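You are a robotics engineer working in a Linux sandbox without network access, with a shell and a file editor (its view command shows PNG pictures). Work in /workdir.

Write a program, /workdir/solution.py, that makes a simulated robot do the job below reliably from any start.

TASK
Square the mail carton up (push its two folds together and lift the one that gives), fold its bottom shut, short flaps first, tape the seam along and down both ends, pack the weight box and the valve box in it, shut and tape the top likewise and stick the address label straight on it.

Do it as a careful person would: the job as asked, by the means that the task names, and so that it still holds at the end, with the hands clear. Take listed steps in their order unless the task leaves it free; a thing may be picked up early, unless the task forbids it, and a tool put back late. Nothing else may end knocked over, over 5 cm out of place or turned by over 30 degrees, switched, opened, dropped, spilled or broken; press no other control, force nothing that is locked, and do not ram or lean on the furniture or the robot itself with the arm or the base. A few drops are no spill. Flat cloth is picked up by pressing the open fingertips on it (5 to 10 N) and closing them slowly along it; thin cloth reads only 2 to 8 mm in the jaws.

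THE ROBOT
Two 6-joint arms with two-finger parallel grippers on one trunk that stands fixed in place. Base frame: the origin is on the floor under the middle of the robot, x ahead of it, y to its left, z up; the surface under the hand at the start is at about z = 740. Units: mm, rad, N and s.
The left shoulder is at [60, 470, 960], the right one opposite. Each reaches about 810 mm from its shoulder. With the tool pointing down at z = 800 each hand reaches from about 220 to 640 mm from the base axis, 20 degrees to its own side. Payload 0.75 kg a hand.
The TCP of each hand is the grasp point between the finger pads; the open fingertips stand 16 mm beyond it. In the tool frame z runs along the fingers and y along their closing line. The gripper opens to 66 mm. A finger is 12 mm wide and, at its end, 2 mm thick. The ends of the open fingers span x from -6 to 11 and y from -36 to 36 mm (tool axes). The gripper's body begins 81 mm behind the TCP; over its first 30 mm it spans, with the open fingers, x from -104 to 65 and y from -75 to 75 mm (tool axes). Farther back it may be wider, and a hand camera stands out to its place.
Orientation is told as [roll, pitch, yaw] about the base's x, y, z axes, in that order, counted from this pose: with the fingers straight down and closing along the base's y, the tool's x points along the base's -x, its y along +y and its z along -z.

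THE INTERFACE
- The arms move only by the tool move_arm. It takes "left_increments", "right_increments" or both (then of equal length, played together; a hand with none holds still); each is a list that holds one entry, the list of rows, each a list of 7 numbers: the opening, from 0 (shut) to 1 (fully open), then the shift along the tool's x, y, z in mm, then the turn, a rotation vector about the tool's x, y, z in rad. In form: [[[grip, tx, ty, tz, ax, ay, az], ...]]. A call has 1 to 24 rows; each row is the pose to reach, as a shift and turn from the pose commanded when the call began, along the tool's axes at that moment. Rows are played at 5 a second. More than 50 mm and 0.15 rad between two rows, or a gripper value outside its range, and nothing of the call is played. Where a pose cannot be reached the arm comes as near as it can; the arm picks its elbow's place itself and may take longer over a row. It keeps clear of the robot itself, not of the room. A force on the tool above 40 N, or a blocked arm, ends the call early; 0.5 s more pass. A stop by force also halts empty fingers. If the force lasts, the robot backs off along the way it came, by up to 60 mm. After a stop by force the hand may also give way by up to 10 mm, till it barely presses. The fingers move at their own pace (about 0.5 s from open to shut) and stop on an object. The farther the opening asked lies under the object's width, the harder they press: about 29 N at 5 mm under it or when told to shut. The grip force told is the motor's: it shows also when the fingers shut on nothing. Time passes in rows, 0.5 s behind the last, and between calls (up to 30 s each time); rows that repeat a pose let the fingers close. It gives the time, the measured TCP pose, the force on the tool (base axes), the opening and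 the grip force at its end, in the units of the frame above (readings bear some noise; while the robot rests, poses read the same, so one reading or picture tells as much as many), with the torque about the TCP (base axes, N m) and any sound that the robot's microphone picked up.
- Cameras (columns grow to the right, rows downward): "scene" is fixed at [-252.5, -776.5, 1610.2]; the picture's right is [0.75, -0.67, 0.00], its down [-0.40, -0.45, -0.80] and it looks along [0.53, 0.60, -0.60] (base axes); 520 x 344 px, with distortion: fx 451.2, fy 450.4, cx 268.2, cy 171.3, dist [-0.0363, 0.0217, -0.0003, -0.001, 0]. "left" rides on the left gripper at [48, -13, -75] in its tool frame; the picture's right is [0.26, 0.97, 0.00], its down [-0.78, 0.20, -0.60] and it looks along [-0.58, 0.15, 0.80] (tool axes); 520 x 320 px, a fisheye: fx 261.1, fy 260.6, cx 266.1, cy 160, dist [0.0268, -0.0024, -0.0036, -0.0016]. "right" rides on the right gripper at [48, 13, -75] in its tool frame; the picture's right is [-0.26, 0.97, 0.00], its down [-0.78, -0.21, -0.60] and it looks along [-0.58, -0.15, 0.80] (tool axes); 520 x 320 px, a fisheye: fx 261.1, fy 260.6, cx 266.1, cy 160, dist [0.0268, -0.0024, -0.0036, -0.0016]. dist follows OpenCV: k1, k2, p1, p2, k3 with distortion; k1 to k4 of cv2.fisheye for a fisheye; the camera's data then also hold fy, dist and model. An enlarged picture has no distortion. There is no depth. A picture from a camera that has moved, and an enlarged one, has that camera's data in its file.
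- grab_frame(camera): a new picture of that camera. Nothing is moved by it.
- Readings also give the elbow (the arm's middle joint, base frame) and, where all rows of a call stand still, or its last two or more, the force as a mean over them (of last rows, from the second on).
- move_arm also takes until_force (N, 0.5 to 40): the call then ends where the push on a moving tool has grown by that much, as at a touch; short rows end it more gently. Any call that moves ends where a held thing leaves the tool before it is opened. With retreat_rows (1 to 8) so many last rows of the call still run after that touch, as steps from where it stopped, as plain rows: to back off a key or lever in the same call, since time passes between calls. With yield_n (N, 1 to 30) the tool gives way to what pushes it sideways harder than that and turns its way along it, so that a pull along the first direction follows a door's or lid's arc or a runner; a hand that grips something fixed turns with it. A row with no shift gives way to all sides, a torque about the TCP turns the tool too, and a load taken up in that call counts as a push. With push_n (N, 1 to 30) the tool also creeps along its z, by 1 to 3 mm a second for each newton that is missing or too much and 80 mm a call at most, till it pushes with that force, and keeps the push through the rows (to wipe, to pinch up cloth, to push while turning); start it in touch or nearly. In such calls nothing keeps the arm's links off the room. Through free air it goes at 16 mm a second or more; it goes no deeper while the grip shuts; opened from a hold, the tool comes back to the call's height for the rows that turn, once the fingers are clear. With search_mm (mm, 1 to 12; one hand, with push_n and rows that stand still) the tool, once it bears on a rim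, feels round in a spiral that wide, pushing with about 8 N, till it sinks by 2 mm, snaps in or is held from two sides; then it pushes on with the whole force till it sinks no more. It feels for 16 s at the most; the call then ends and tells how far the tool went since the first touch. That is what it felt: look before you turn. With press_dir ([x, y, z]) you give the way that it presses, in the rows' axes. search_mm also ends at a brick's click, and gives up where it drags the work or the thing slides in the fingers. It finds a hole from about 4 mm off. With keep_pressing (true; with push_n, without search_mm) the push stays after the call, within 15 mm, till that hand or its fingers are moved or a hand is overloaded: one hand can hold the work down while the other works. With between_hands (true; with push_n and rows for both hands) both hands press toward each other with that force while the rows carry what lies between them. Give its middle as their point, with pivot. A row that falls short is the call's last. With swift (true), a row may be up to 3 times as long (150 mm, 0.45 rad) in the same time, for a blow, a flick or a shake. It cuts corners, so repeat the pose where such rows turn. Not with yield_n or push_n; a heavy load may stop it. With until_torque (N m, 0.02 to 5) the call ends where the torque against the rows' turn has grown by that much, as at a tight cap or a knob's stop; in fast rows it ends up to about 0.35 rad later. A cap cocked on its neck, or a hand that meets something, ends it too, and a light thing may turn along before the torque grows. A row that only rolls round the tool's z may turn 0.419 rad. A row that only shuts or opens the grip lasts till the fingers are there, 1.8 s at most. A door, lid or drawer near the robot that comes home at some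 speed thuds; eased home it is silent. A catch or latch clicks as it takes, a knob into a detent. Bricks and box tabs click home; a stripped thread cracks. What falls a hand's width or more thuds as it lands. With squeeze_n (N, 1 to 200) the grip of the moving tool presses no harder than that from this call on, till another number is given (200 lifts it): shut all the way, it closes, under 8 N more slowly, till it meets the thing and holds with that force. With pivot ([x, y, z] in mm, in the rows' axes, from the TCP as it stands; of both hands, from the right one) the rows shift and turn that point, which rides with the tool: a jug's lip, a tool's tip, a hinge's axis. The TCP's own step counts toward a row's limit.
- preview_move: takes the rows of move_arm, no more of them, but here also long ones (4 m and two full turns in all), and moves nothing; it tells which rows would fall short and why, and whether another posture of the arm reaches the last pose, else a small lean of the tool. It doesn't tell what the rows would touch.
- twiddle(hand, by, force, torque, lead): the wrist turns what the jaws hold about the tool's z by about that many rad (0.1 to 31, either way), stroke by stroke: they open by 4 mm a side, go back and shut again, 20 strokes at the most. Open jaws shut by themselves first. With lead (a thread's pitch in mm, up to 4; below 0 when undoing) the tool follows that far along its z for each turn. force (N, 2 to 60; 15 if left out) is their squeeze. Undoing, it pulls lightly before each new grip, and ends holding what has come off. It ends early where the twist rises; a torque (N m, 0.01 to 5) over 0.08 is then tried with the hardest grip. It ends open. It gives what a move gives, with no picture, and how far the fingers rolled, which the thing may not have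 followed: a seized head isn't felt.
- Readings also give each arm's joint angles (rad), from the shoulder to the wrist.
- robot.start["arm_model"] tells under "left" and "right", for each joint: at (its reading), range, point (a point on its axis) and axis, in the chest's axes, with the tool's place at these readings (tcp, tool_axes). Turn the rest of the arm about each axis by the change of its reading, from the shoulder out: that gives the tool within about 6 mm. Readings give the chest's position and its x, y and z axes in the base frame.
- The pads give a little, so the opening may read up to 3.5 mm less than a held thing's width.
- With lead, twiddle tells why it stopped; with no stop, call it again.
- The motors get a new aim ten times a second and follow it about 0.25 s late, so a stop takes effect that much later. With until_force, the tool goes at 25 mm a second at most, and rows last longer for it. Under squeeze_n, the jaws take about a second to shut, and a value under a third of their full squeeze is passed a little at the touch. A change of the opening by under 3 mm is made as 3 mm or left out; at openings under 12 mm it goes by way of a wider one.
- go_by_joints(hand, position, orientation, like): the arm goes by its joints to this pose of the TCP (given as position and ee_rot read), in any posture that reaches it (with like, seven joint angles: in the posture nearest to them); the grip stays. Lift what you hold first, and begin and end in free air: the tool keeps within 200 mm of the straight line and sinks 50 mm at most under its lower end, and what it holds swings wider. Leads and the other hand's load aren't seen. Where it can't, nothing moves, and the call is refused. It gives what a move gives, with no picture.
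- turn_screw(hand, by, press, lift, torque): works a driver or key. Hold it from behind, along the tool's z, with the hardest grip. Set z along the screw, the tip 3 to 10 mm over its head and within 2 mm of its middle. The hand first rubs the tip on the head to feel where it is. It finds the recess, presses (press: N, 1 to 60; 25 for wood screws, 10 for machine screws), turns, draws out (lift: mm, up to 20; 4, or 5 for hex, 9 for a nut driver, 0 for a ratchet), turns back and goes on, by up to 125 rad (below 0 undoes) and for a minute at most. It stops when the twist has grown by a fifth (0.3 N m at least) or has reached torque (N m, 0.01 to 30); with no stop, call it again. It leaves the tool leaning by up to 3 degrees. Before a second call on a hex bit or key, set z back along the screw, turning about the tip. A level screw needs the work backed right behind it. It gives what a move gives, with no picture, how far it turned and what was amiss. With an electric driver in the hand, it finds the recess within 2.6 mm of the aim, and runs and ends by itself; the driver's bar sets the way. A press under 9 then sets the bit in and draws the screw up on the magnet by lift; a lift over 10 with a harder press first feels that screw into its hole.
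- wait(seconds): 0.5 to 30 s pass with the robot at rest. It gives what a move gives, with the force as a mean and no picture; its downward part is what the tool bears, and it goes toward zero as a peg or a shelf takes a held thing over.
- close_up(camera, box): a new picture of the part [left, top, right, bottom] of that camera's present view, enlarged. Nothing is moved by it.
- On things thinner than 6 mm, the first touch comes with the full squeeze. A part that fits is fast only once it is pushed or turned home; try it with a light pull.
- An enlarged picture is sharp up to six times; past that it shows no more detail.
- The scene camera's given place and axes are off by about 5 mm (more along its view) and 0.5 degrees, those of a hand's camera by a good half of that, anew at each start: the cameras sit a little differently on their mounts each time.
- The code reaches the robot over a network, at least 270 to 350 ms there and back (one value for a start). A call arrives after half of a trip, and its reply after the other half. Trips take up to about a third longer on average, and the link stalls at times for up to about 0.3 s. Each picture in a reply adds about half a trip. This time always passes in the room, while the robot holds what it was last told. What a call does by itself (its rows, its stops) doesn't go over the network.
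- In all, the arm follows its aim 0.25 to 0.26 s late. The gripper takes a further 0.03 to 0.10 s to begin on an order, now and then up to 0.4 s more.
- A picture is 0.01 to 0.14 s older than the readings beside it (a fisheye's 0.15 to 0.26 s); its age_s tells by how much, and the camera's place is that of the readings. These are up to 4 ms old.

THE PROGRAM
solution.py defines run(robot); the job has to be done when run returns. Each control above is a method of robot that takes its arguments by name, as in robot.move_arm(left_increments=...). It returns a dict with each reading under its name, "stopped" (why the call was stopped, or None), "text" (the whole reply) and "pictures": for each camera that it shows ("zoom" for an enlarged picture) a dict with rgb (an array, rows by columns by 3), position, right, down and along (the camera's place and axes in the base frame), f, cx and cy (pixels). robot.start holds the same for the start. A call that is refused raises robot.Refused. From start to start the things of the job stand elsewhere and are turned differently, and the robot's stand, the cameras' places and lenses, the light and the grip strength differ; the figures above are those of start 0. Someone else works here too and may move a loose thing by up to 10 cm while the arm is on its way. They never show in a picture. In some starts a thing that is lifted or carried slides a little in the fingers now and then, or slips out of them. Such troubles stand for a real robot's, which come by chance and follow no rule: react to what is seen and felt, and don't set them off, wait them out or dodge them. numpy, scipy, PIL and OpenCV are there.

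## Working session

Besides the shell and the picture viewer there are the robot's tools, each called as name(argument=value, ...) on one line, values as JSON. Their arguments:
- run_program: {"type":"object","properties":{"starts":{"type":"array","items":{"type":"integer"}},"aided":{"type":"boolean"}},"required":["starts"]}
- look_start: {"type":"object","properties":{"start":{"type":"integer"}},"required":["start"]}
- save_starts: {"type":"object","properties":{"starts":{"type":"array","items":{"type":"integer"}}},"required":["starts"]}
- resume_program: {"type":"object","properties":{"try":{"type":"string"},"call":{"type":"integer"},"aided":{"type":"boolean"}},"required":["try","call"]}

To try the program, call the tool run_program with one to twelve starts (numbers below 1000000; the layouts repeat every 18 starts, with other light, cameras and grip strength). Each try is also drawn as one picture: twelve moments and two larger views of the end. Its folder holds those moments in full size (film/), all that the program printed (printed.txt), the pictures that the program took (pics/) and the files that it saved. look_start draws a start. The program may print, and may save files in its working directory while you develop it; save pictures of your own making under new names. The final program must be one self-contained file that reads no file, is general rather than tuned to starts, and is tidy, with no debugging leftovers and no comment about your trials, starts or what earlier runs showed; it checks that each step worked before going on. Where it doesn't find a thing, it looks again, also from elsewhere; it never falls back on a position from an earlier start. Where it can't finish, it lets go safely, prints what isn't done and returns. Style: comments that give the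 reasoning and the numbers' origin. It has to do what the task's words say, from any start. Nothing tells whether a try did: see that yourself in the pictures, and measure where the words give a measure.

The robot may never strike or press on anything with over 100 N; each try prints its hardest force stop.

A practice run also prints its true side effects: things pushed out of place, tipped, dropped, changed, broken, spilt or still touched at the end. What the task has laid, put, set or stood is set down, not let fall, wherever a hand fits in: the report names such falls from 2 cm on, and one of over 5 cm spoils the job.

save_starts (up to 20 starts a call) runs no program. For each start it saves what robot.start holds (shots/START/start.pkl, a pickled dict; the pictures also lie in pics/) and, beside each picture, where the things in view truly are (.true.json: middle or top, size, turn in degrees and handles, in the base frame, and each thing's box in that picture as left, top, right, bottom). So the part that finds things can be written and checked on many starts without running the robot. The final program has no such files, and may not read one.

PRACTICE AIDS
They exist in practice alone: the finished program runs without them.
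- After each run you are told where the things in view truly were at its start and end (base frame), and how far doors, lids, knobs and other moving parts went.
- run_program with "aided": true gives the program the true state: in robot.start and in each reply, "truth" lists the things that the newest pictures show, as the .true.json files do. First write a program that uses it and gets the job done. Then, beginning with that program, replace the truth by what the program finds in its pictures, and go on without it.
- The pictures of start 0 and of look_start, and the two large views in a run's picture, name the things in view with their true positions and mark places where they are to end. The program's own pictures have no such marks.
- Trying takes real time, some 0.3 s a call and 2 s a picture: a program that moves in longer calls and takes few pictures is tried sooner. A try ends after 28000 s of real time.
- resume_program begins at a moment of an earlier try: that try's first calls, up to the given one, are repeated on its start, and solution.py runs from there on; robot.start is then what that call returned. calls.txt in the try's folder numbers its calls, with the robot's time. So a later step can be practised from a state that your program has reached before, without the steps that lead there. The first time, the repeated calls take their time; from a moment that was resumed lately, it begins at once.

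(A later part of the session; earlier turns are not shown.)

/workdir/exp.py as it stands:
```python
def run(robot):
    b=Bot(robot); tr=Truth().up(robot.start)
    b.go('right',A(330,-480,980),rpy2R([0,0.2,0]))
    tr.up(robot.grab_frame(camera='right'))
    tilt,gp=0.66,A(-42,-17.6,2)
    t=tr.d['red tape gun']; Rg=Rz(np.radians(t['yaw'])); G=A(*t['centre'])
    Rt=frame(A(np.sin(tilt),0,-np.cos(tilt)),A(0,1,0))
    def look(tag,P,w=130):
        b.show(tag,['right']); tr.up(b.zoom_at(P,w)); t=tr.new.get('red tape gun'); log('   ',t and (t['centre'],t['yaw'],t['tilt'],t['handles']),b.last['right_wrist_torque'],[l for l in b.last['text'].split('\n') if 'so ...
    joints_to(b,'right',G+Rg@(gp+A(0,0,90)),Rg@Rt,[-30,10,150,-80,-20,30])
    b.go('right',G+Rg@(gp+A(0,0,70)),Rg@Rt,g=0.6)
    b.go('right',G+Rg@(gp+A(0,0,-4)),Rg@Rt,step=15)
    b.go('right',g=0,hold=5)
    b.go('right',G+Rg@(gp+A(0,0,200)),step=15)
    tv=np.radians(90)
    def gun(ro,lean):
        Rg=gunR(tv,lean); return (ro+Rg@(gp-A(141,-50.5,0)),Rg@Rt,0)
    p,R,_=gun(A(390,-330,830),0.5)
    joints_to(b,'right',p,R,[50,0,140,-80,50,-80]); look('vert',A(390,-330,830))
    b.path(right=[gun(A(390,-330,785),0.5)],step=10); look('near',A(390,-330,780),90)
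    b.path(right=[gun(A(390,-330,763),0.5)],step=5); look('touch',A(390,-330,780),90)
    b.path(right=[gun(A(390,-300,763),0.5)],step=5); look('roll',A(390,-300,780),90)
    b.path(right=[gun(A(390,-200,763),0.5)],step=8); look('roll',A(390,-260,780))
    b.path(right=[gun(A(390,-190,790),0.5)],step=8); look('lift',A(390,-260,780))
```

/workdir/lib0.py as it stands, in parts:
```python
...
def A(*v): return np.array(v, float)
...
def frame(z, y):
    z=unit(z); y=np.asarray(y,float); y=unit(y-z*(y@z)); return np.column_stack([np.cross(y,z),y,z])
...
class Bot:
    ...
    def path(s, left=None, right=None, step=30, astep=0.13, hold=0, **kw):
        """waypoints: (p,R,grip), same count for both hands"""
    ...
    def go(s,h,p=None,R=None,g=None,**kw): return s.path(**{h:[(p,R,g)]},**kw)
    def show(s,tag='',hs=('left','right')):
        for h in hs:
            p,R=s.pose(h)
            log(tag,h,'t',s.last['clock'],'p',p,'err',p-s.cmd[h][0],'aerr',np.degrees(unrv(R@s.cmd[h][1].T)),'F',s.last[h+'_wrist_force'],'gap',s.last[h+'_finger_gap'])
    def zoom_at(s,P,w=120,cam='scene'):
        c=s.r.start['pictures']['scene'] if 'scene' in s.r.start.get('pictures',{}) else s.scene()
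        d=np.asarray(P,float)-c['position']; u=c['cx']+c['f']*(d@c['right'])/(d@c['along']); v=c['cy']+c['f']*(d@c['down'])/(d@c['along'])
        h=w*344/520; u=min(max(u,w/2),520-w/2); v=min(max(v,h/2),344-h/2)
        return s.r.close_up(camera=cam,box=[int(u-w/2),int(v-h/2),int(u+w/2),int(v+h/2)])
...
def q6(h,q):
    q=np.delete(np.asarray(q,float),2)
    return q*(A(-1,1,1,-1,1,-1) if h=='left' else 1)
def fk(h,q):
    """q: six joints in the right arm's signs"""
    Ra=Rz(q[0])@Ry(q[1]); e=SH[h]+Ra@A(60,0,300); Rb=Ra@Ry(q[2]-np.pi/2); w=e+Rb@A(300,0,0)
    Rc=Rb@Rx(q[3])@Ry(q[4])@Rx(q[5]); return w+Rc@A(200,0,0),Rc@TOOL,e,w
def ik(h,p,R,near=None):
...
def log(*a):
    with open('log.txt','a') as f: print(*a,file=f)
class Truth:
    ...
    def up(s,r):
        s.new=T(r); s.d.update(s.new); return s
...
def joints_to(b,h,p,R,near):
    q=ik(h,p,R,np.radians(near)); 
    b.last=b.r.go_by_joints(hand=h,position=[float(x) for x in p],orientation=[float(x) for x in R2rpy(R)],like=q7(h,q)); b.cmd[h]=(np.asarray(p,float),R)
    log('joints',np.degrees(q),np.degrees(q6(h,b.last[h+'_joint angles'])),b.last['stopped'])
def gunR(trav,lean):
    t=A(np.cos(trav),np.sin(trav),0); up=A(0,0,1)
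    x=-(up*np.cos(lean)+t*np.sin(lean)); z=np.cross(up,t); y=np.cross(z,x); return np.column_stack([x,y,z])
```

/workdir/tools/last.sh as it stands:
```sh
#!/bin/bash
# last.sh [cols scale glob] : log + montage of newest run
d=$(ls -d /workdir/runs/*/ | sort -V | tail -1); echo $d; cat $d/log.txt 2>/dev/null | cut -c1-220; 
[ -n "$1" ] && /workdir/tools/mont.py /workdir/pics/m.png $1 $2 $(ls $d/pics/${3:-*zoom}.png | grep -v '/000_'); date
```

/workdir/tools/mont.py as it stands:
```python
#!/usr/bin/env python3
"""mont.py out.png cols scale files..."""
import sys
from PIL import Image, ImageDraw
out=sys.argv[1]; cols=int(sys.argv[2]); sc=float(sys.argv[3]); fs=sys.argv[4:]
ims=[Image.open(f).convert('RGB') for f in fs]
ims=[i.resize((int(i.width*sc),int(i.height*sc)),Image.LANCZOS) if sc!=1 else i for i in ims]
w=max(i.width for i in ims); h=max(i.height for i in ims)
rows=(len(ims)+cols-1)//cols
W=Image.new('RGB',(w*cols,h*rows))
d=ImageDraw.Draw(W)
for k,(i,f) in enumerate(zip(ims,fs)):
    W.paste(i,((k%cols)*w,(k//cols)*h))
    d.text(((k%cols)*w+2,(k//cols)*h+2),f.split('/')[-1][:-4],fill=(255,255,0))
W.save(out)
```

run_program(starts=[3], aided=true)

```text
start 3: the program ran to its end; ended at 35 s after 19 calls; force stops 1, the hardest at 61 N; side effects: none; picture: runs/009_start3/film.png
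truly, at the start (base frame, mm): mail carton middle [390.0, -115.0, 742.0], turned -90.0 degrees; weight box middle [420.0, 183.0, 758.0], turned -107.0 degrees; mail carton inside top [345.0, -115.0, 828.0], turned -90.0 degrees; valve box middle [277.0, 147.0, 760.0], turned 64.0 degrees; address label middle [515.0, 130.0, 815.0], turned -90.0 degrees; mail carton left bottom flap middle [300.0, -80.0, 749.0], turned to 0.0 degrees (shut 90.0, open 0.0); label feeder middle [541.0, 130.0, 777.0], turned -90.0 degrees; mail carton front bottom flap middle [296.0, -115.0, 742.0], turned to 0.0 degrees (shut 90.0, open 0.0); mail carton left wall middle [390.0, -80.0, 749.0], turned to 2.0 degrees (shut 90.0, open 0.0); mail carton back bottom flap middle [296.0, -285.0, 752.0], turned to 0.0 degrees (shut 90.0, open 0.0); mail carton left top flap middle [480.0, -80.0, 749.0], turned to 0.0 degrees (shut 90.0, open 0.0); mail carton back wall middle [390.0, -285.0, 752.0], turned to 178.0 degrees (shut 90.0, open 0.0); mail carton front top flap middle [484.0, -115.0, 742.0], turned to 0.0 degrees (shut 90.0, open 0.0); mail carton back top flap middle [484.0, -285.0, 752.0], turned to 0.0 degrees (shut 90.0, open 0.0)
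truly, at the end (base frame, mm): mail carton middle [390.0, -115.0, 742.0], turned -90.0 degrees; weight box middle [420.0, 183.0, 758.0], turned -107.0 degrees; mail carton inside top [345.0, -115.0, 828.0], turned -90.0 degrees; valve box middle [277.0, 147.0, 760.0], turned 64.0 degrees; address label middle [515.0, 130.0, 815.0], turned -90.0 degrees; mail carton left wall middle [390.0, -80.0, 749.0], turned to 2.0 degrees (shut 90.0, open 0.0); mail carton left top flap middle [480.0, -80.0, 749.0], turned to 0.0 degrees (shut 90.0, open 0.0); mail carton front top flap middle [484.0, -115.0, 742.0], turned to 0.0 degrees (shut 90.0, open 0.0); mail carton left bottom flap middle [300.0, -80.0, 749.0], turned to 0.0 degrees (shut 90.0, open 0.0); mail carton front bottom flap middle [296.0, -115.0, 742.0], turned to 0.0 degrees (shut 90.0, open 0.0); mail carton back wall middle [390.0, -285.0, 752.0], turned to 178.0 degrees (shut 90.0, open 0.0); mail carton back top flap middle [484.0, -285.0, 752.0], turned to 0.0 degrees (shut 90.0, open 0.0); mail carton back bottom flap middle [296.0, -285.0, 752.0], turned to 0.0 degrees (shut 90.0, open 0.0); mail carton right top flap middle [480.0, -320.0, 745.0], turned to -0.0 degrees (shut 90.0, open 0.0); label feeder middle [541.0, 130.0, 777.0], turned -90.0 degrees; leaflet middle [779.0, -200.0, 873.0], turned -90.0 degrees
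truly, parts that move: mail carton left bottom flap turns from 90 (shut) to 0 (open) degrees: 0 at the start, 0 to 0 on the way, 0 at the end; mail carton front bottom flap turns from 90 (shut) to 0 (open) degrees: 0 at the start, 0 to 0 on the way, 0 at the end; mail carton left wall turns from 90 (shut) to 0 (open) degrees: 2 at the start, 2 to 2 on the way, 2 at the end; mail carton back bottom flap turns from 90 (shut) to 0 (open) degrees: 0 at the start, 0 to 0 on the way, 0 at the end; mail carton left top flap turns from 90 (shut) to 0 (open) degrees: 0 at the start, 0 to 0 on the way, 0 at the end; mail carton back wall turns from 90 (shut) to 0 (open) degrees: 178 at the start, 178 to 178 on the way, 178 at the end; mail carton front top flap turns from 90 (shut) to 0 (open) degrees: 0 at the start, 0 to 0 on the way, 0 at the end; mail carton back top flap turns from 90 (shut) to 0 (open) degrees: 0 at the start, 0 to 0 on the way, 0 at the end
```

```bash
cd /workdir; tools/last.sh 3 1
```

```text
/workdir/runs/009_start3/
joints [ -42.3   -6.8  151.8 -106.6  -30.4   63.5] [ -42.    -6.8  151.7 -106.1  -29.8   63.4] None
STOPPED stopped in row 5 (right hand): the force on the tool passed its limit at 61 N (the readings are from after the stop); the commanded pose is now the measured one
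joints [  56.6   -2.3  121.9  -65.5   64.5 -104.5] [  56.3   -2.1  122.6  -65.5   64.2 -104. ] None
vert right t 20.0 p [ 386.7 -274.7 1001.1] err [-1.3 -3.6 -5.3] aerr [-0.2  0.5 -0.4] F [-3.3, -6.9, -1.3] gap 0.0
    None [0.11, 0.05, 0.15] []
 C[390, -115, 742] y-90 t0 bbf:0 btf:0 bw:178 fbf:0 ftf:0 lbf:0 lw:2 rbf:-0 rtf:-0 rw:2
near right t 22.5 p [ 388.  -271.5  961.5] err [ 0.  -0.4  0.1] aerr [ 0.2  0.1 -0.6] F [0.1, 1.2, 3.1] gap 0.0
    None [-0.06, -0.03, -0.14] []
 C[390, -115, 742] y-90 t0 bbf:0 btf:0 bw:178 fbf:0 ftf:0 lbf:0 ltf:0 lw:2 rbf:-0 rtf:-0 rw:2
touch right t 24.9 p [ 387.8 -271.3  939.8] err [-0.2 -0.2  0.4] aerr [ 0.2  0.1 -0.5] F [1.0, 1.7, 4.3] gap 0.0
    None [-0.13, -0.04, -0.13] []
 C[390, -115, 742] y-90 t0 bbf:0 btf:0 bw:178 fbf:0 ftf:0 lbf:0 ltf:0 lw:2 rbf:-0 rtf:-0 rw:2
roll right t 27.6 p [ 386.4 -244.9  933.8] err [-1.6 -3.8 -5.6] aerr [-0.2  0.5 -0.3] F [-3.0, -7.2, 0.3] gap 0.0
    None [0.13, -0.01, 0.16] []
 C[390, -115, 742] y-90 t0 bbf:0 btf:0 bw:178 fbf:0 ftf:0 lbf:0 ltf:0 lw:2 rbf:-0 rtf:-0
roll right t 31.6 p [ 386.2 -144.6  932.3] err [-1.8 -3.5 -7.1] aerr [-0.3  0.5 -0.3] F [-3.1, -9.0, 1.0] gap 0.0
    None [0.12, 0.01, 0.17] []
 C[390, -115, 742] y-90 t0 bbf:0 btf:0 bw:178 fbf:0 ftf:0 lbf:0 ltf:0 lw:2 rbf:-0 rtf:-0
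lift right t 33.9 p [ 387.4 -134.9  951.4] err [ -0.6  -3.8 -15. ] aerr [-1.7  1.  -0.3] F [-0.7, -4.0, -3.1] gap 0.0
    None [0.09, 0.01, 0.16] []
 C[390, -115, 742] y-90 t0 bbf:0 btf:0 bw:178 fbf:0 ftf:0 lbf:0 ltf:0 lw:2 rbf:-0 rtf:-0
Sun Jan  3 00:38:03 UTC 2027
```

View /workdir/pics/m.png

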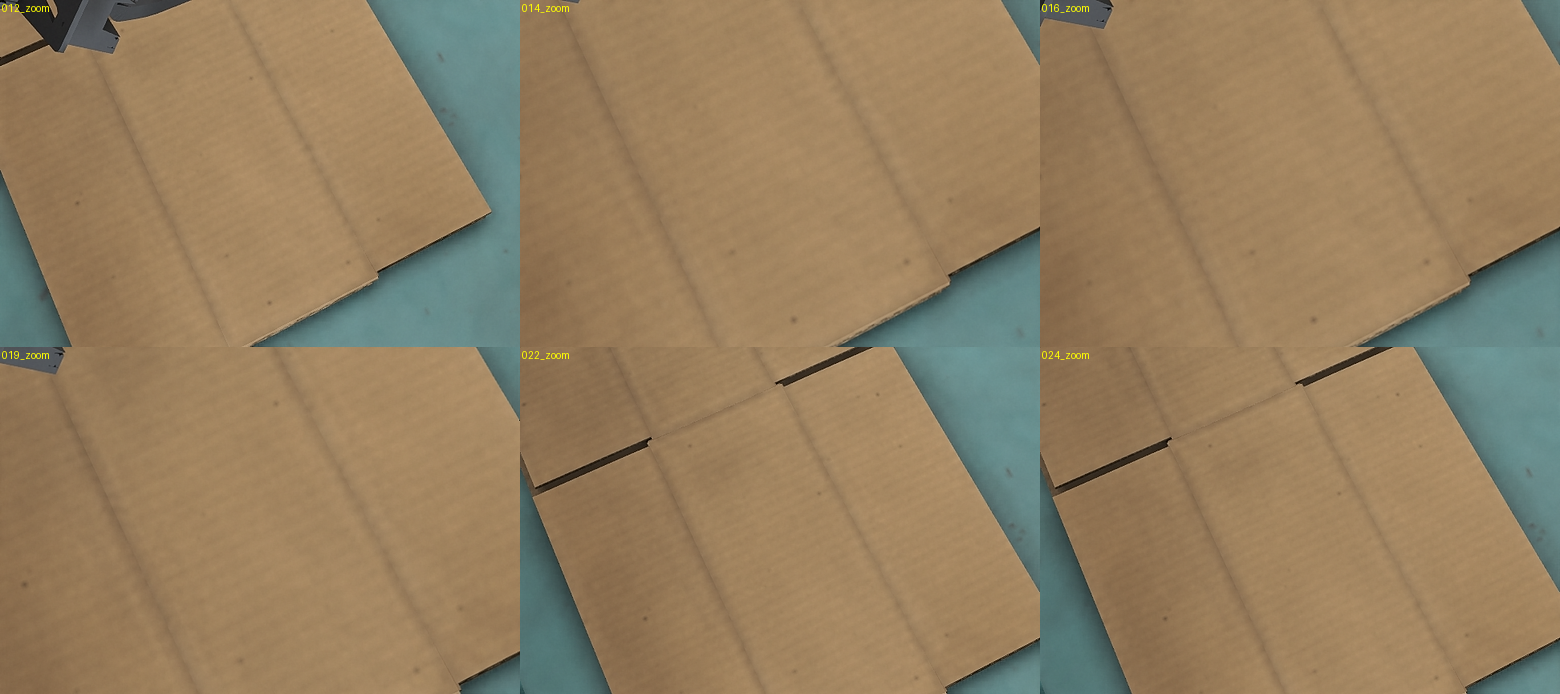

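```bash
cd /workdir; cat runs/009_start3/calls.txt | head -12; ls runs/009_start3/film; tools/mont.py pics/m.png 3 0.8 $(ls runs/009_start3/film/*.png | sed -n '3,5p')
```

```text
1 3.5 s move_arm
2 3.9 s grab_frame
3 7.5 s go_by_joints
4 9.0 s move_arm
5 10.9 s move_arm
6 13.2 s move_arm
7 16.3 s move_arm
8 20.0 s go_by_joints
9 20.4 s close_up
10 22.5 s move_arm
11 22.9 s close_up
12 24.9 s move_arm
00_0s.png
01_7s.png
02_7s.png
03_13s.png
04_13s.png
05_20s.png
06_20s.png
07_25s.png
08_25s.png
09_32s.png
10_32s.png
11_35s.png
```

View /workdir/pics/m.png

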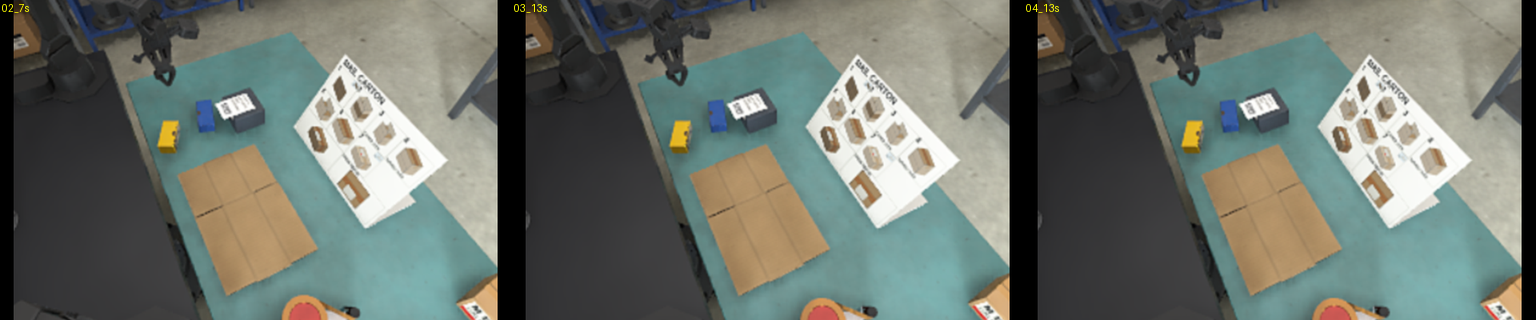

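```bash
cd /workdir; python3 - <<'EOF'
s=open('exp.py').read()
s=s.replace("Rg@Rt,g=0.6)","Rg@Rt,g=0.9)")
s=s.replace("    b.go('right',G+Rg@(gp+A(0,0,-4)),Rg@Rt,step=15)\n","    b.go('right',G+Rg@(gp+A(0,0,30)),Rg@Rt,step=15); b.show('30',['right']); robot.close_up(camera='right',box=[100,0,420,320])\n    b.go('right',G+Rg@(gp+A(0,0,0)),Rg@Rt,step=5); b.show('0',['right']); robot.close_up(camera='right',box=[100,0,420,320])\n")
open('exp.py','w').write(s)
EOF
cat lib0.py exp.py > solution.py
```

```text
(no output)
```

run_program(starts=[3], aided=true)

```text
start 3: the program crashed; ended at 20 s after 11 calls; force stops 0; side effects: mo gun is still touched; picture: runs/010_start3/film.png
truly, at the start (base frame, mm): mail carton middle [390.0, -115.0, 742.0], turned -90.0 degrees; weight box middle [420.0, 183.0, 758.0], turned -107.0 degrees; mail carton inside top [345.0, -115.0, 828.0], turned -90.0 degrees; valve box middle [277.0, 147.0, 760.0], turned 64.0 degrees; address label middle [515.0, 130.0, 815.0], turned -90.0 degrees; mail carton left bottom flap middle [300.0, -80.0, 749.0], turned to 0.0 degrees (shut 90.0, open 0.0); label feeder middle [541.0, 130.0, 777.0], turned -90.0 degrees; mail carton front bottom flap middle [296.0, -115.0, 742.0], turned to 0.0 degrees (shut 90.0, open 0.0); mail carton left wall middle [390.0, -80.0, 749.0], turned to 2.0 degrees (shut 90.0, open 0.0); mail carton back bottom flap middle [296.0, -285.0, 752.0], turned to 0.0 degrees (shut 90.0, open 0.0); mail carton left top flap middle [480.0, -80.0, 749.0], turned to 0.0 degrees (shut 90.0, open 0.0); mail carton back wall middle [390.0, -285.0, 752.0], turned to 178.0 degrees (shut 90.0, open 0.0); mail carton front top flap middle [484.0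, -115.0, 742.0], turned to 0.0 degrees (shut 90.0, open 0.0); mail carton back top flap middle [484.0, -285.0, 752.0], turned to 0.0 degrees (shut 90.0, open 0.0)
truly, at the end (base frame, mm): mail carton middle [390.0, -115.0, 742.0], turned -90.0 degrees; weight box middle [420.0, 183.0, 758.0], turned -107.0 degrees; mail carton inside top [345.0, -115.0, 828.0], turned -90.0 degrees; valve box middle [277.0, 147.0, 760.0], turned 64.0 degrees; address label middle [515.0, 130.0, 815.0], turned -90.0 degrees; red tape gun middle [372.0, -561.0, 960.0], turned 9.0 degrees; label feeder middle [541.0, 130.0, 777.0], turned -90.0 degrees; mail carton right bottom flap middle [300.0, -320.0, 745.0], turned to -0.0 degrees (shut 90.0, open 0.0); mail carton right wall middle [390.0, -320.0, 745.0], turned to 2.0 degrees (shut 90.0, open 0.0); mail carton left bottom flap middle [300.0, -80.0, 749.0], turned to 0.0 degrees (shut 90.0, open 0.0); mail carton left wall middle [390.0, -80.0, 749.0], turned to 2.0 degrees (shut 90.0, open 0.0); mail carton back bottom flap middle [296.0, -285.0, 752.0], turned to 0.0 degrees (shut 90.0, open 0.0); mail carton back wall middle [390.0, -285.0, 752.0], turned to 178.0 degrees (shut 90.0, open 0.0); mail carton right top flap middle [480.0, -320.0, 745.0], turned to -0.0 degrees (shut 90.0, open 0.0); mail carton front bottom flap middle [296.0, -115.0, 742.0], turned to 0.0 degrees (shut 90.0, open 0.0); mail carton left top flap middle [480.0, -80.0, 749.0], turned to 0.0 degrees (shut 90.0, open 0.0)
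truly, parts that move: mail carton left bottom flap turns from 90 (shut) to 0 (open) degrees: 0 at the start, 0 to 0 on the way, 0 at the end; mail carton front bottom flap turns from 90 (shut) to 0 (open) degrees: 0 at the start, 0 to 0 on the way, 0 at the end; mail carton left wall turns from 90 (shut) to 0 (open) degrees: 2 at the start, 2 to 2 on the way, 2 at the end; mail carton back bottom flap turns from 90 (shut) to 0 (open) degrees: 0 at the start, 0 to 0 on the way, 0 at the end; mail carton left top flap turns from 90 (shut) to 0 (open) degrees: 0 at the start, 0 to 0 on the way, 0 at the end; mail carton back wall turns from 90 (shut) to 0 (open) degrees: 178 at the start, 178 to 178 on the way, 178 at the end; mail carton front top flap turns from 90 (shut) to 0 (open) degrees: 0 at the start, 0 to 0 on the way, 0 at the end; mail carton back top flap turns from 90 (shut) to 0 (open) degrees: 0 at the start, 0 to 0 on the way, 0 at the end
Traceback (most recent call last):
  File "solution.py", line 170, in run
    joints_to(b,'right',p,R,[50,0,140,-80,50,-80]); look('vert',A(390,-330,830))
    ~~~~~~~~~^^^^^^^^^^^^^^^^^^^^^^^^^^^^^^^^^^^^^
  File "solution.py", line 146, in joints_to
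    b.last=b.r.go_by_joints(hand=h,position=[float(x) for x in p],orientation=[float(x) for x in R2rpy(R)],like=q7(h,q)); b.cmd[h]=(np.asarray(p,float),R)
           ~~~~~~~~~~~~~~~~^^^^^^^^^^^^^^^^^^^^^^^^^^^^^^^^^^^^^^^^^^^^^^^^^^^^^^^^^^^^^^^^^^^^^^^^^^^^^^^^^^^^^^^^^^^^^
Refused: it found no way there; nothing moved
```

```bash
cd /workdir; tools/last.sh 4 0.75
```

```text
/workdir/runs/010_start3/
joints [ -42.3   -6.8  151.8 -106.6  -30.4   63.5] [ -42.1   -6.7  151.6 -106.6  -29.9   63.7] None
30 right t 9.9 p [ 326.5 -582.2  802. ] err [ 0.8 -1.6  1. ] aerr [-0.3  0.1  0.1] F [2.5, -1.7, 3.3] gap 59.1
0 right t 12.6 p [ 323.4 -580.5  770.3] err [-2.3  0.1 -0.7] aerr [ 0.1  0.4 -0.1] F [-1.0, -0.1, 3.9] gap 59.1
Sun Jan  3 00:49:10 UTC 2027
```

View /workdir/pics/m.png

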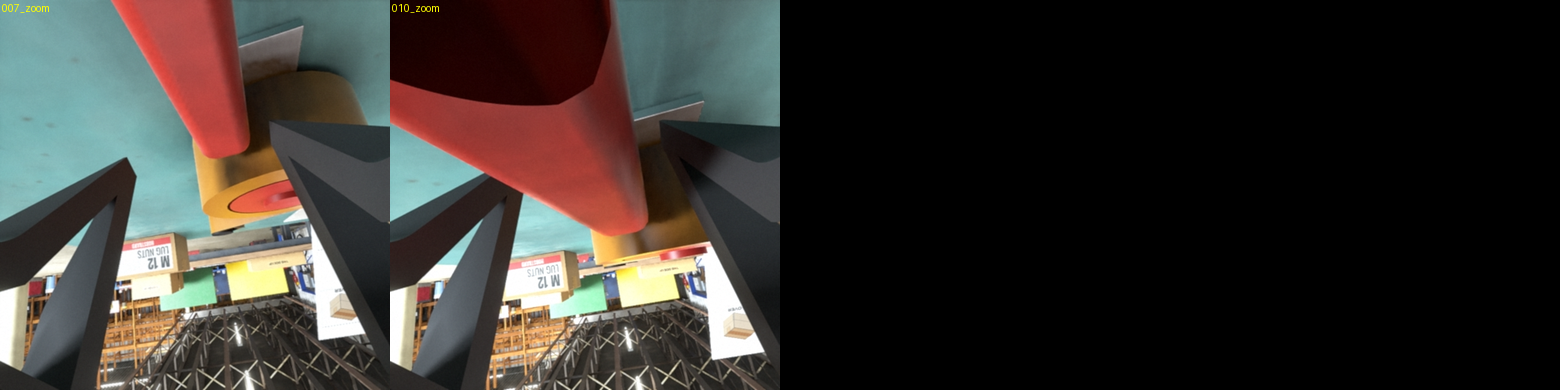

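```bash
cd /workdir; cat >> lib0.py <<'EOF'
def jmove(b,h,p,R,g=None,near=None,**kw):
    q0=ik(h,*b.cmd[h],q6(h,b.last[h+'_joint angles']))
    q1=ik(h,p,R)[0] if near is None else ik(h,p,R,np.radians(near))
    n=int(np.ceil(np.abs(q1-q0).max()/0.07))+1
    log('jmove',np.degrees(q0),np.degrees(q1))
    return b.path(**{h:[(*fk(h,q0+(q1-q0)*k/n)[:2],g) for k in range(1,n+1)]},step=45,astep=0.145,**kw)
EOF
python3 - <<'EOF'
s=open('exp.py').read()
s=s.replace("joints_to(b,'right',G+Rg@(gp+A(0,0,90)),Rg@Rt,[-30,10,150,-80,-20,30])","jmove(b,'right',G+Rg@(gp+A(0,0,110)),Rg@Rt)")
s=s.replace("joints_to(b,'right',p,R,[50,0,140,-80,50,-80])","jmove(b,'right',p,R)")
s=s.replace("; robot.close_up(camera='right',box=[100,0,420,320])","")
open('exp.py','w').write(s)
EOF
cat lib0.py exp.py > solution.py
```

```text
(no output)
```

run_program(starts=[3], aided=true)

```text
start 3: the program ran to its end; ended at 44 s after 22 calls; force stops 0; side effects: mo gun is still touched; picture: runs/011_start3/film.png
truly, at the start (base frame, mm): mail carton middle [390.0, -115.0, 742.0], turned -90.0 degrees; weight box middle [420.0, 183.0, 758.0], turned -107.0 degrees; mail carton inside top [345.0, -115.0, 828.0], turned -90.0 degrees; valve box middle [277.0, 147.0, 760.0], turned 64.0 degrees; address label middle [515.0, 130.0, 815.0], turned -90.0 degrees; mail carton left bottom flap middle [300.0, -80.0, 749.0], turned to 0.0 degrees (shut 90.0, open 0.0); label feeder middle [541.0, 130.0, 777.0], turned -90.0 degrees; mail carton front bottom flap middle [296.0, -115.0, 742.0], turned to 0.0 degrees (shut 90.0, open 0.0); mail carton left wall middle [390.0, -80.0, 749.0], turned to 2.0 degrees (shut 90.0, open 0.0); mail carton back bottom flap middle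 [296.0, -285.0, 752.0], turned to 0.0 degrees (shut 90.0, open 0.0); mail carton left top flap middle [480.0, -80.0, 749.0], turned to 0.0 degrees (shut 90.0, open 0.0); mail carton back wall middle [390.0, -285.0, 752.0], turned to 178.0 degrees (shut 90.0, open 0.0); mail carton front top flap middle [484.0, -115.0, 742.0], turned to 0.0 degrees (shut 90.0, open 0.0); mail carton back top flap middle [484.0, -285.0, 752.0], turned to 0.0 degrees (shut 90.0, open 0.0)
truly, at the end (base frame, mm): mail carton middle [390.0, -115.0, 742.0], turned -90.0 degrees; weight box middle [420.0, 183.0, 758.0], turned -107.0 degrees; mail carton inside top [345.0, -115.0, 828.0], turned -90.0 degrees; valve box middle [277.0, 147.0, 760.0], turned 64.0 degrees; address label middle [515.0, 130.0, 815.0], turned -90.0 degrees; red tape gun middle [396.0, -179.0, 928.0], turned -86.0 degrees; mail carton left wall middle [390.0, -80.0, 749.0], turned to 2.0 degrees (shut 90.0, open 0.0); mail carton left top flap middle [480.0, -80.0, 749.0], turned to 0.0 degrees (shut 90.0, open 0.0); mail carton left bottom flap middle [300.0, -80.0, 749.0], turned to 0.0 degrees (shut 90.0, open 0.0); mail carton front top flap middle [484.0, -115.0, 742.0], turned to 0.0 degrees (shut 90.0, open 0.0); mail carton front bottom flap middle [296.0, -115.0, 742.0], turned to 0.0 degrees (shut 90.0, open 0.0); mail carton back wall middle [390.0, -285.0, 752.0], turned to 178.0 degrees (shut 90.0, open 0.0); mail carton back top flap middle [484.0, -285.0, 752.0], turned to 0.0 degrees (shut 90.0, open 0.0); mail carton back bottom flap middle [296.0, -285.0, 752.0], turned to 0.0 degrees (shut 90.0, open 0.0); mail carton right top flap middle [480.0, -320.0, 745.0], turned to 0.0 degrees (shut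 90.0, open 0.0); label feeder middle [541.0, 130.0, 777.0], turned -90.0 degrees
truly, parts that move: mail carton left bottom flap turns from 90 (shut) to 0 (open) degrees: 0 at the start, 0 to 0 on the way, 0 at the end; mail carton front bottom flap turns from 90 (shut) to 0 (open) degrees: 0 at the start, 0 to 0 on the way, 0 at the end; mail carton left wall turns from 90 (shut) to 0 (open) degrees: 2 at the start, 2 to 2 on the way, 2 at the end; mail carton back bottom flap turns from 90 (shut) to 0 (open) degrees: 0 at the start, 0 to 0 on the way, 0 at the end; mail carton left top flap turns from 90 (shut) to 0 (open) degrees: 0 at the start, 0 to 0 on the way, 0 at the end; mail carton back wall turns from 90 (shut) to 0 (open) degrees: 178 at the start, 178 to 178 on the way, 178 at the end; mail carton front top flap turns from 90 (shut) to 0 (open) degrees: 0 at the start, 0 to 0 on the way, 0 at the end; mail carton back top flap turns from 90 (shut) to 0 (open) degrees: 0 at the start, 0 to 0 on the way, 0 at the end
```

```bash
cd /workdir; tools/last.sh 3 1
```

```text
/workdir/runs/011_start3/
jmove [ -1.8  -6.9 114.2  -0.4  84.2  -1.8] [ -42.3  -11.4  150.5   64.3   32.6 -105.9]
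30 right t 13.9 p [ 328.5 -579.5  803.1] err [2.8 1.1 2.1] aerr [ 0.7 -0.3  0.1] F [1.7, -2.6, 3.7] gap 59.1
0 right t 16.0 p [ 326.7 -574.9  771.2] err [1.  5.7 0.2] aerr [ 1.1 -0.1 -0. ] F [-1.5, 1.0, 4.7] gap 59.1
jmove [-42.3 -25.6 140.8  41.1  47.5 -76.1] [  56.6   -2.3  121.9  -65.5   64.5 -104.5]
vert right t 29.4 p [ 385.5 -274.4 1005.2] err [-2.5 -3.3 -1.2] aerr [ 1.6  0.7 -1.1] F [-3.1, -6.6, -5.8] gap 21.7
    ([395.0, -314.0, 980.0], -85.0, 93, [[392.0, -256.0, 1055.0]]) [0.37, 0.1, 0.08] []
 C[390, -115, 742] y-90 t0 bbf:0 btf:0 bw:178 fbf:0 ftf:0 lw:2 rbf:-0 rtf:-0 rw:2
near right t 31.8 p [ 388.1 -270.1  964.8] err [0.1 1.  3.4] aerr [ 1.7 -0.2 -0.8] F [0.3, 2.1, -0.3] gap 21.7
    ([399.0, -314.0, 935.0], -83.0, 94, [[394.0, -256.0, 1010.0]]) [0.11, 0.03, -0.15] []
 C[390, -115, 742] y-90 t0 bbf:0 btf:0 bw:178 fbf:0 ftf:0 ltf:0 lw:2 rbf:-0 rtf:-0 rw:2
touch right t 34.3 p [ 388.2 -270.3  942.1] err [0.2 0.8 2.7] aerr [ 1.7 -0.3 -0.7] F [0.3, 0.9, 0.8] gap 21.7
    ([399.0, -314.0, 913.0], -83.0, 94, [[394.0, -256.0, 988.0]]) [0.11, 0.06, -0.18] []
 C[390, -115, 744] y-90 t1 bbf:0 btf:0 bw:178 fbf:0 ftf:0 ltf:0 lw:2 rbf:-0 rtf:-0 rw:2
roll right t 36.9 p [ 387.1 -244.3  940.3] err [-0.9 -3.2  0.9] aerr [ 0.6 -0.1  0. ] F [-3.3, -7.5, -0.2] gap 21.7
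    ([398.0, -289.0, 912.0], -83.0, 94, [[393.0, -229.0, 986.0]]) [0.04, 0.03, 0.18] []
 C[390, -115, 746] y-90 t2 bbf:0 btf:0 bw:178 fbf:0 ftf:0 lbf:0 ltf:0 lw:2 rbf:0 rtf:0
roll right t 40.9 p [ 386.9 -143.9  943.1] err [-1.1 -2.8  3.7] aerr [ 0.1 -0.2  0.3] F [-3.2, -8.5, 1.8] gap 21.7
    ([398.0, -188.0, 914.0], -83.0, 94, [[393.0, -128.0, 988.0]]) [-0.1, 0.04, 0.15] []
 C[390, -115, 742] y-90 t0 bbf:0 btf:0 bw:178 fbf:0 ftf:0 lbf:0 ltf:0 lw:2 rbf:0 rtf:0
lift right t 43.1 p [ 386.  -134.6  957.6] err [-2.  -3.5 -8.8] aerr [ 0.   0.6 -0.6] F [-2.2, -5.8, -6.6] gap 21.7
    ([396.0, -179.0, 928.0], -86.0, 93, [[393.0, -119.0, 1002.0]]) [0.33, -0.01, 0.16] []
 C[390, -115, 742] y-90 t0 bbf:0 btf:0 bw:178 fbf:0 ftf:0 lbf:0 ltf:0 lw:2 rbf:0 rtf:0
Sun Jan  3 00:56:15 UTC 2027
```

View /workdir/pics/m.png

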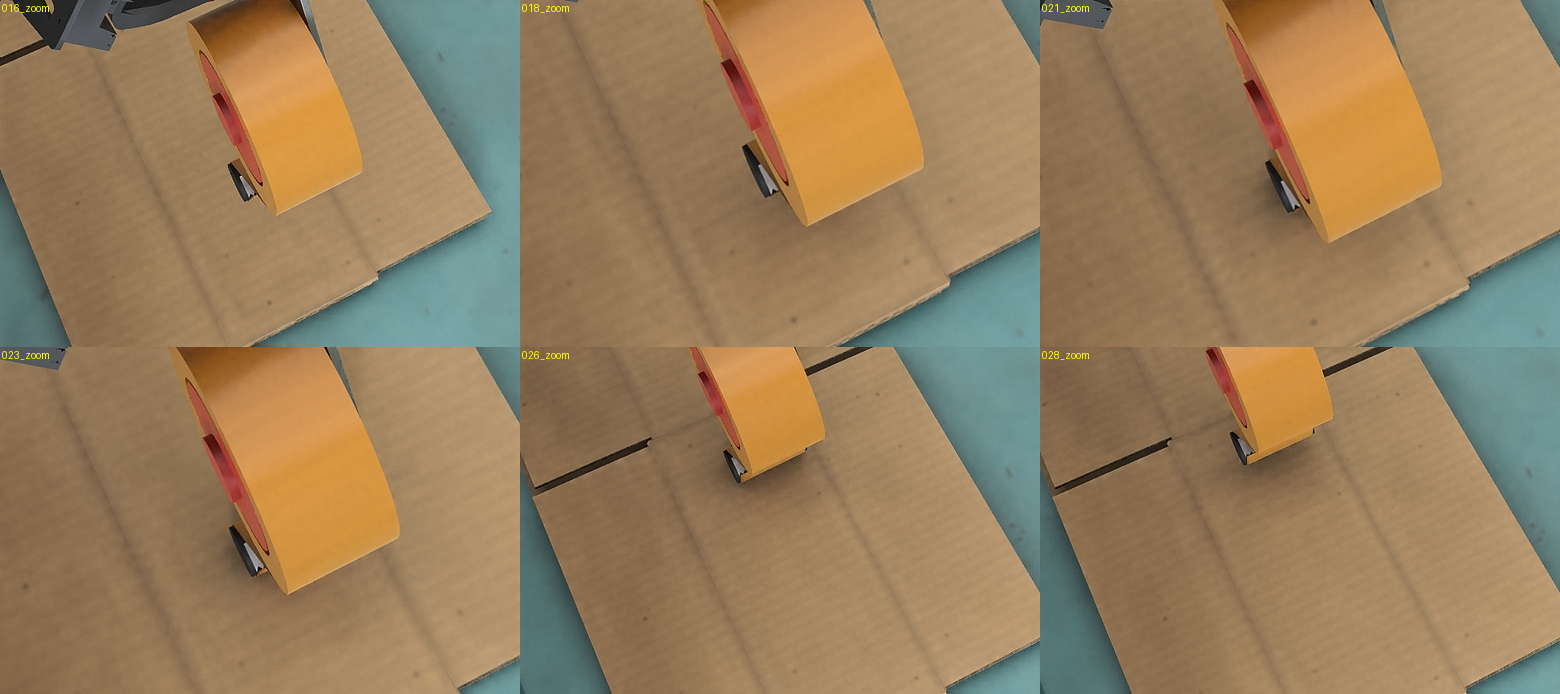

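```bash
cd /workdir; cat >> lib0.py <<'EOF'
def mark(b,name):
    """state for resuming"""
    import json
    with open('marks.txt','a') as f: f.write(json.dumps({'name':name,'clock':b.last['clock'],'cmd':{h:[b.cmd[h][0].tolist(),b.cmd[h][1].tolist()] for h in b.cmd},'grip':b.grip})+'\n')
def restore(b):
    for h in b.cmd: b.cmd[h]=(np.array(STATE['cmd'][h][0]),np.array(STATE['cmd'][h][1]))
    b.grip=dict(STATE['grip'])
def sounds(r): return [l for l in r['text'].split('\n') if not l.startswith(('left','right','chest','clock'))]
EOF
cat > tools/mk.py <<'EOF'
#!/usr/bin/env python3
"""mk.py [try markname] : build solution.py = lib0 + exp (+ state of a mark); prints call number"""
import sys,json,glob
hdr=''
if len(sys.argv)>2:
    d=glob.glob(f'/workdir/runs/{sys.argv[1]}*')[0]
    m=[json.loads(l) for l in open(d+'/marks.txt')]; m=[x for x in m if x['name']==sys.argv[2]][-1]
    hdr='STATE=%r\n'%m
    calls=[l.split() for l in open(d+'/calls.txt') if l[0].isdigit()]
    c=min((c for c in calls if c[3] not in('close_up','grab_frame')),key=lambda c:abs(float(c[1])-m['clock'])); print(d.split('/')[-1],'call',c)
open('/workdir/solution.py','w').write(open('/workdir/lib0.py').read()+hdr+open('/workdir/exp.py').read())
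EOF
chmod +x tools/mk.py; sed -n '10,16p' runs/011_start3/calls.txt
cat > exp.py <<'EOF'
def run(robot):
    b=Bot(robot); tr=Truth()
    tilt,gp=0.66,A(-42,-17.6,2); Rt=frame(A(np.sin(tilt),0,-np.cos(tilt)),A(0,1,0)); tv=np.radians(90)
    def gun(ro,lean):
        Rg=gunR(tv,lean); return (ro+Rg@(gp-A(141,-50.5,0)),Rg@Rt,0)
    b.cmd['right']=gun(A(390,-330,785),0.5)[:2]; b.grip['right']=0
    def look(tag,P,w=130):
        b.show(tag,['right']); tr.up(b.zoom_at(P,w)); t=tr.new.get('red tape gun'); log('   ',t and (t['centre'],t['yaw'],t['tilt'],t['handles']),b.last['right_wrist_torque'],sounds(b.last))
    b.path(right=[gun(A(390,-300,785),0.5)],step=10)
    b.path(right=[gun(A(390,-300,748),0.5)],step=4); look('press',A(390,-280,780),110)
    b.path(right=[gun(A(390,-240,748),0.5)],step=5); look('roll',A(390,-280,780),110)
    b.path(right=[gun(A(390,-240,790),0.5)],step=8)
    b.path(right=[gun(A(390,-220,790),-0.3)],step=8)
    b.path(right=[gun(A(390,-220,750),-0.3)],step=4); look('press2',A(390,-240,780),130)
    b.path(right=[gun(A(390,-200,750),0.2)],step=4); look('rock',A(390,-240,780),130)
    b.path(right=[gun(A(390,-120,750),0.5)],step=5); look('roll2',A(390,-200,780),130)
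    b.path(right=[gun(A(390,-110,790),0.5)],step=8); look('lift',A(390,-200,780),130)
EOF
tools/mk.py
```

```text
10 27.7 s move_arm
11 29.4 s move_arm
12 29.7 s close_up
13 31.8 s move_arm
14 32.2 s close_up
15 34.3 s move_arm
16 34.6 s close_up
```

resume_program(try="011_start3", call=13, aided=true)

```text
start 3: the program ran to its end; ended at 69 s after 18 calls; force stops 0; side effects: mo gun is still touched; picture: runs/012_start3/film.png
truly, at the start (base frame, mm): mail carton middle [390.0, -115.0, 742.0], turned -90.0 degrees; weight box middle [420.0, 183.0, 758.0], turned -107.0 degrees; mail carton inside top [345.0, -115.0, 828.0], turned -90.0 degrees; valve box middle [277.0, 147.0, 760.0], turned 64.0 degrees; address label middle [515.0, 130.0, 815.0], turned -90.0 degrees; mail carton left bottom flap middle [300.0, -80.0, 749.0], turned to 0.0 degrees (shut 90.0, open 0.0); label feeder middle [541.0, 130.0, 777.0], turned -90.0 degrees; mail carton front bottom flap middle [296.0, -115.0, 742.0], turned to 0.0 degrees (shut 90.0, open 0.0); mail carton left wall middle [390.0, -80.0, 749.0], turned to 2.0 degrees (shut 90.0, open 0.0); mail carton back bottom flap middle [296.0, -285.0, 752.0], turned to 0.0 degrees (shut 90.0, open 0.0); mail carton left top flap middle [480.0, -80.0, 749.0], turned to 0.0 degrees (shut 90.0, open 0.0); mail carton back wall middle [390.0, -285.0, 752.0], turned to 178.0 degrees (shut 90.0, open 0.0); mail carton front top flap middle [484.0, -115.0, 742.0], turned to 0.0 degrees (shut 90.0, open 0.0); mail carton back top flap middle [484.0, -285.0, 752.0], turned to 0.0 degrees (shut 90.0, open 0.0)
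truly, at the end (base frame, mm): mail carton middle [390.0, -115.0, 742.0], turned -90.0 degrees; weight box middle [420.0, 183.0, 758.0], turned -107.0 degrees; mail carton inside top [345.0, -115.0, 828.0], turned -90.0 degrees; valve box middle [277.0, 147.0, 760.0], turned 64.0 degrees; address label middle [515.0, 130.0, 815.0], turned -90.0 degrees; red tape gun middle [400.0, -96.0, 932.0], turned -81.0 degrees; mail carton left wall middle [390.0, -80.0, 749.0], turned to 2.0 degrees (shut 90.0, open 0.0); mail carton left top flap middle [480.0, -80.0, 749.0], turned to 0.0 degrees (shut 90.0, open 0.0); mail carton left bottom flap middle [300.0, -80.0, 749.0], turned to 0.0 degrees (shut 90.0, open 0.0); mail carton front top flap middle [484.0, -115.0, 742.0], turned to 0.0 degrees (shut 90.0, open 0.0); mail carton front bottom flap middle [296.0, -115.0, 742.0], turned to 0.0 degrees (shut 90.0, open 0.0); label feeder middle [541.0, 130.0, 777.0], turned -90.0 degrees; mail carton back wall middle [390.0, -285.0, 752.0], turned to 178.0 degrees (shut 90.0, open 0.0); mail carton back top flap middle [484.0, -285.0, 752.0], turned to 0.0 degrees (shut 90.0, open 0.0); mail carton back bottom flap middle [296.0, -285.0, 752.0], turned to 0.0 degrees (shut 90.0, open 0.0); leaflet middle [779.0, -200.0, 873.0], turned -90.0 degrees
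truly, parts that move: mail carton left bottom flap turns from 90 (shut) to 0 (open) degrees: 0 at the start, 0 to 0 on the way, 0 at the end; mail carton front bottom flap turns from 90 (shut) to 0 (open) degrees: 0 at the start, 0 to 0 on the way, 0 at the end; mail carton left wall turns from 90 (shut) to 0 (open) degrees: 2 at the start, 2 to 2 on the way, 2 at the end; mail carton back bottom flap turns from 90 (shut) to 0 (open) degrees: 0 at the start, 0 to 0 on the way, 0 at the end; mail carton left top flap turns from 90 (shut) to 0 (open) degrees: 0 at the start, 0 to 0 on the way, 0 at the end; mail carton back wall turns from 90 (shut) to 0 (open) degrees: 178 at the start, 178 to 178 on the way, 178 at the end; mail carton front top flap turns from 90 (shut) to 0 (open) degrees: 0 at the start, 0 to 0 on the way, 0 at the end; mail carton back top flap turns from 90 (shut) to 0 (open) degrees: 0 at the start, 0 to 0 on the way, 0 at the end
```

```bash
cd /workdir; tools/last.sh 3 1
```

```text
/workdir/runs/012_start3/
press right t 36.2 p [ 392.  -237.2  938.9] err [ 4.   3.9 14.5] aerr [ 0.4 -1.5  0.9] F [0.0, 3.7, 11.7] gap 21.7
    ([404.0, -282.0, 912.0], -82.0, 94, [[398.0, -221.0, 985.0]]) [-0.49, 0.05, -0.19] []
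roll right t 40.5 p [ 389.8 -184.2  932.8] err [ 1.8 -3.1  8.4] aerr [-1.2 -0.6  1. ] F [-3.6, -8.5, 5.5] gap 22.4
    ([401.0, -231.0, 909.0], -86.0, 92, [[397.0, -163.0, 976.0]]) [-0.71, 0.02, 0.19] []
press2 right t 50.1 p [ 389.6 -303.   922.6] err [1.6 2.5 7.5] aerr [ 2.4 -0.4 -0.7] F [1.4, -1.1, 4.9] gap 21.7
    ([408.0, -313.0, 881.0], 72.0, 95, [[398.0, -328.0, 974.0]]) [0.47, 0.22, 0.08] []
rock right t 58.0 p [ 391.2 -194.8  950.6] err [ 3.2  1.1 14.7] aerr [ 2.2 -1.7 -0.1] F [-2.8, -5.8, 9.2] gap 22.0
    ([406.0, -226.0, 912.0], -42.0, 97, [[395.0, -198.0, 1003.0]]) [0.42, -0.06, 0.14] []
roll2 right t 66.0 p [391.1 -62.8 936.6] err [ 3.1 -1.7 10.2] aerr [-0.5 -0.8  0.6] F [-3.0, -10.4, 5.0] gap 22.0
    ([404.0, -108.0, 911.0], -79.0, 96, [[395.0, -43.0, 980.0]]) [-0.42, -0.17, 0.11] []
lift right t 68.6 p [388.2 -52.5 959.3] err [ 0.2 -1.4 -7.1] aerr [ 0.2  0.3 -0.7] F [-2.6, -10.5, -5.1] gap 21.7
    ([400.0, -96.0, 932.0], -81.0, 95, [[393.0, -34.0, 1003.0]]) [0.28, -0.05, 0.18] []
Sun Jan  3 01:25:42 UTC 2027
```

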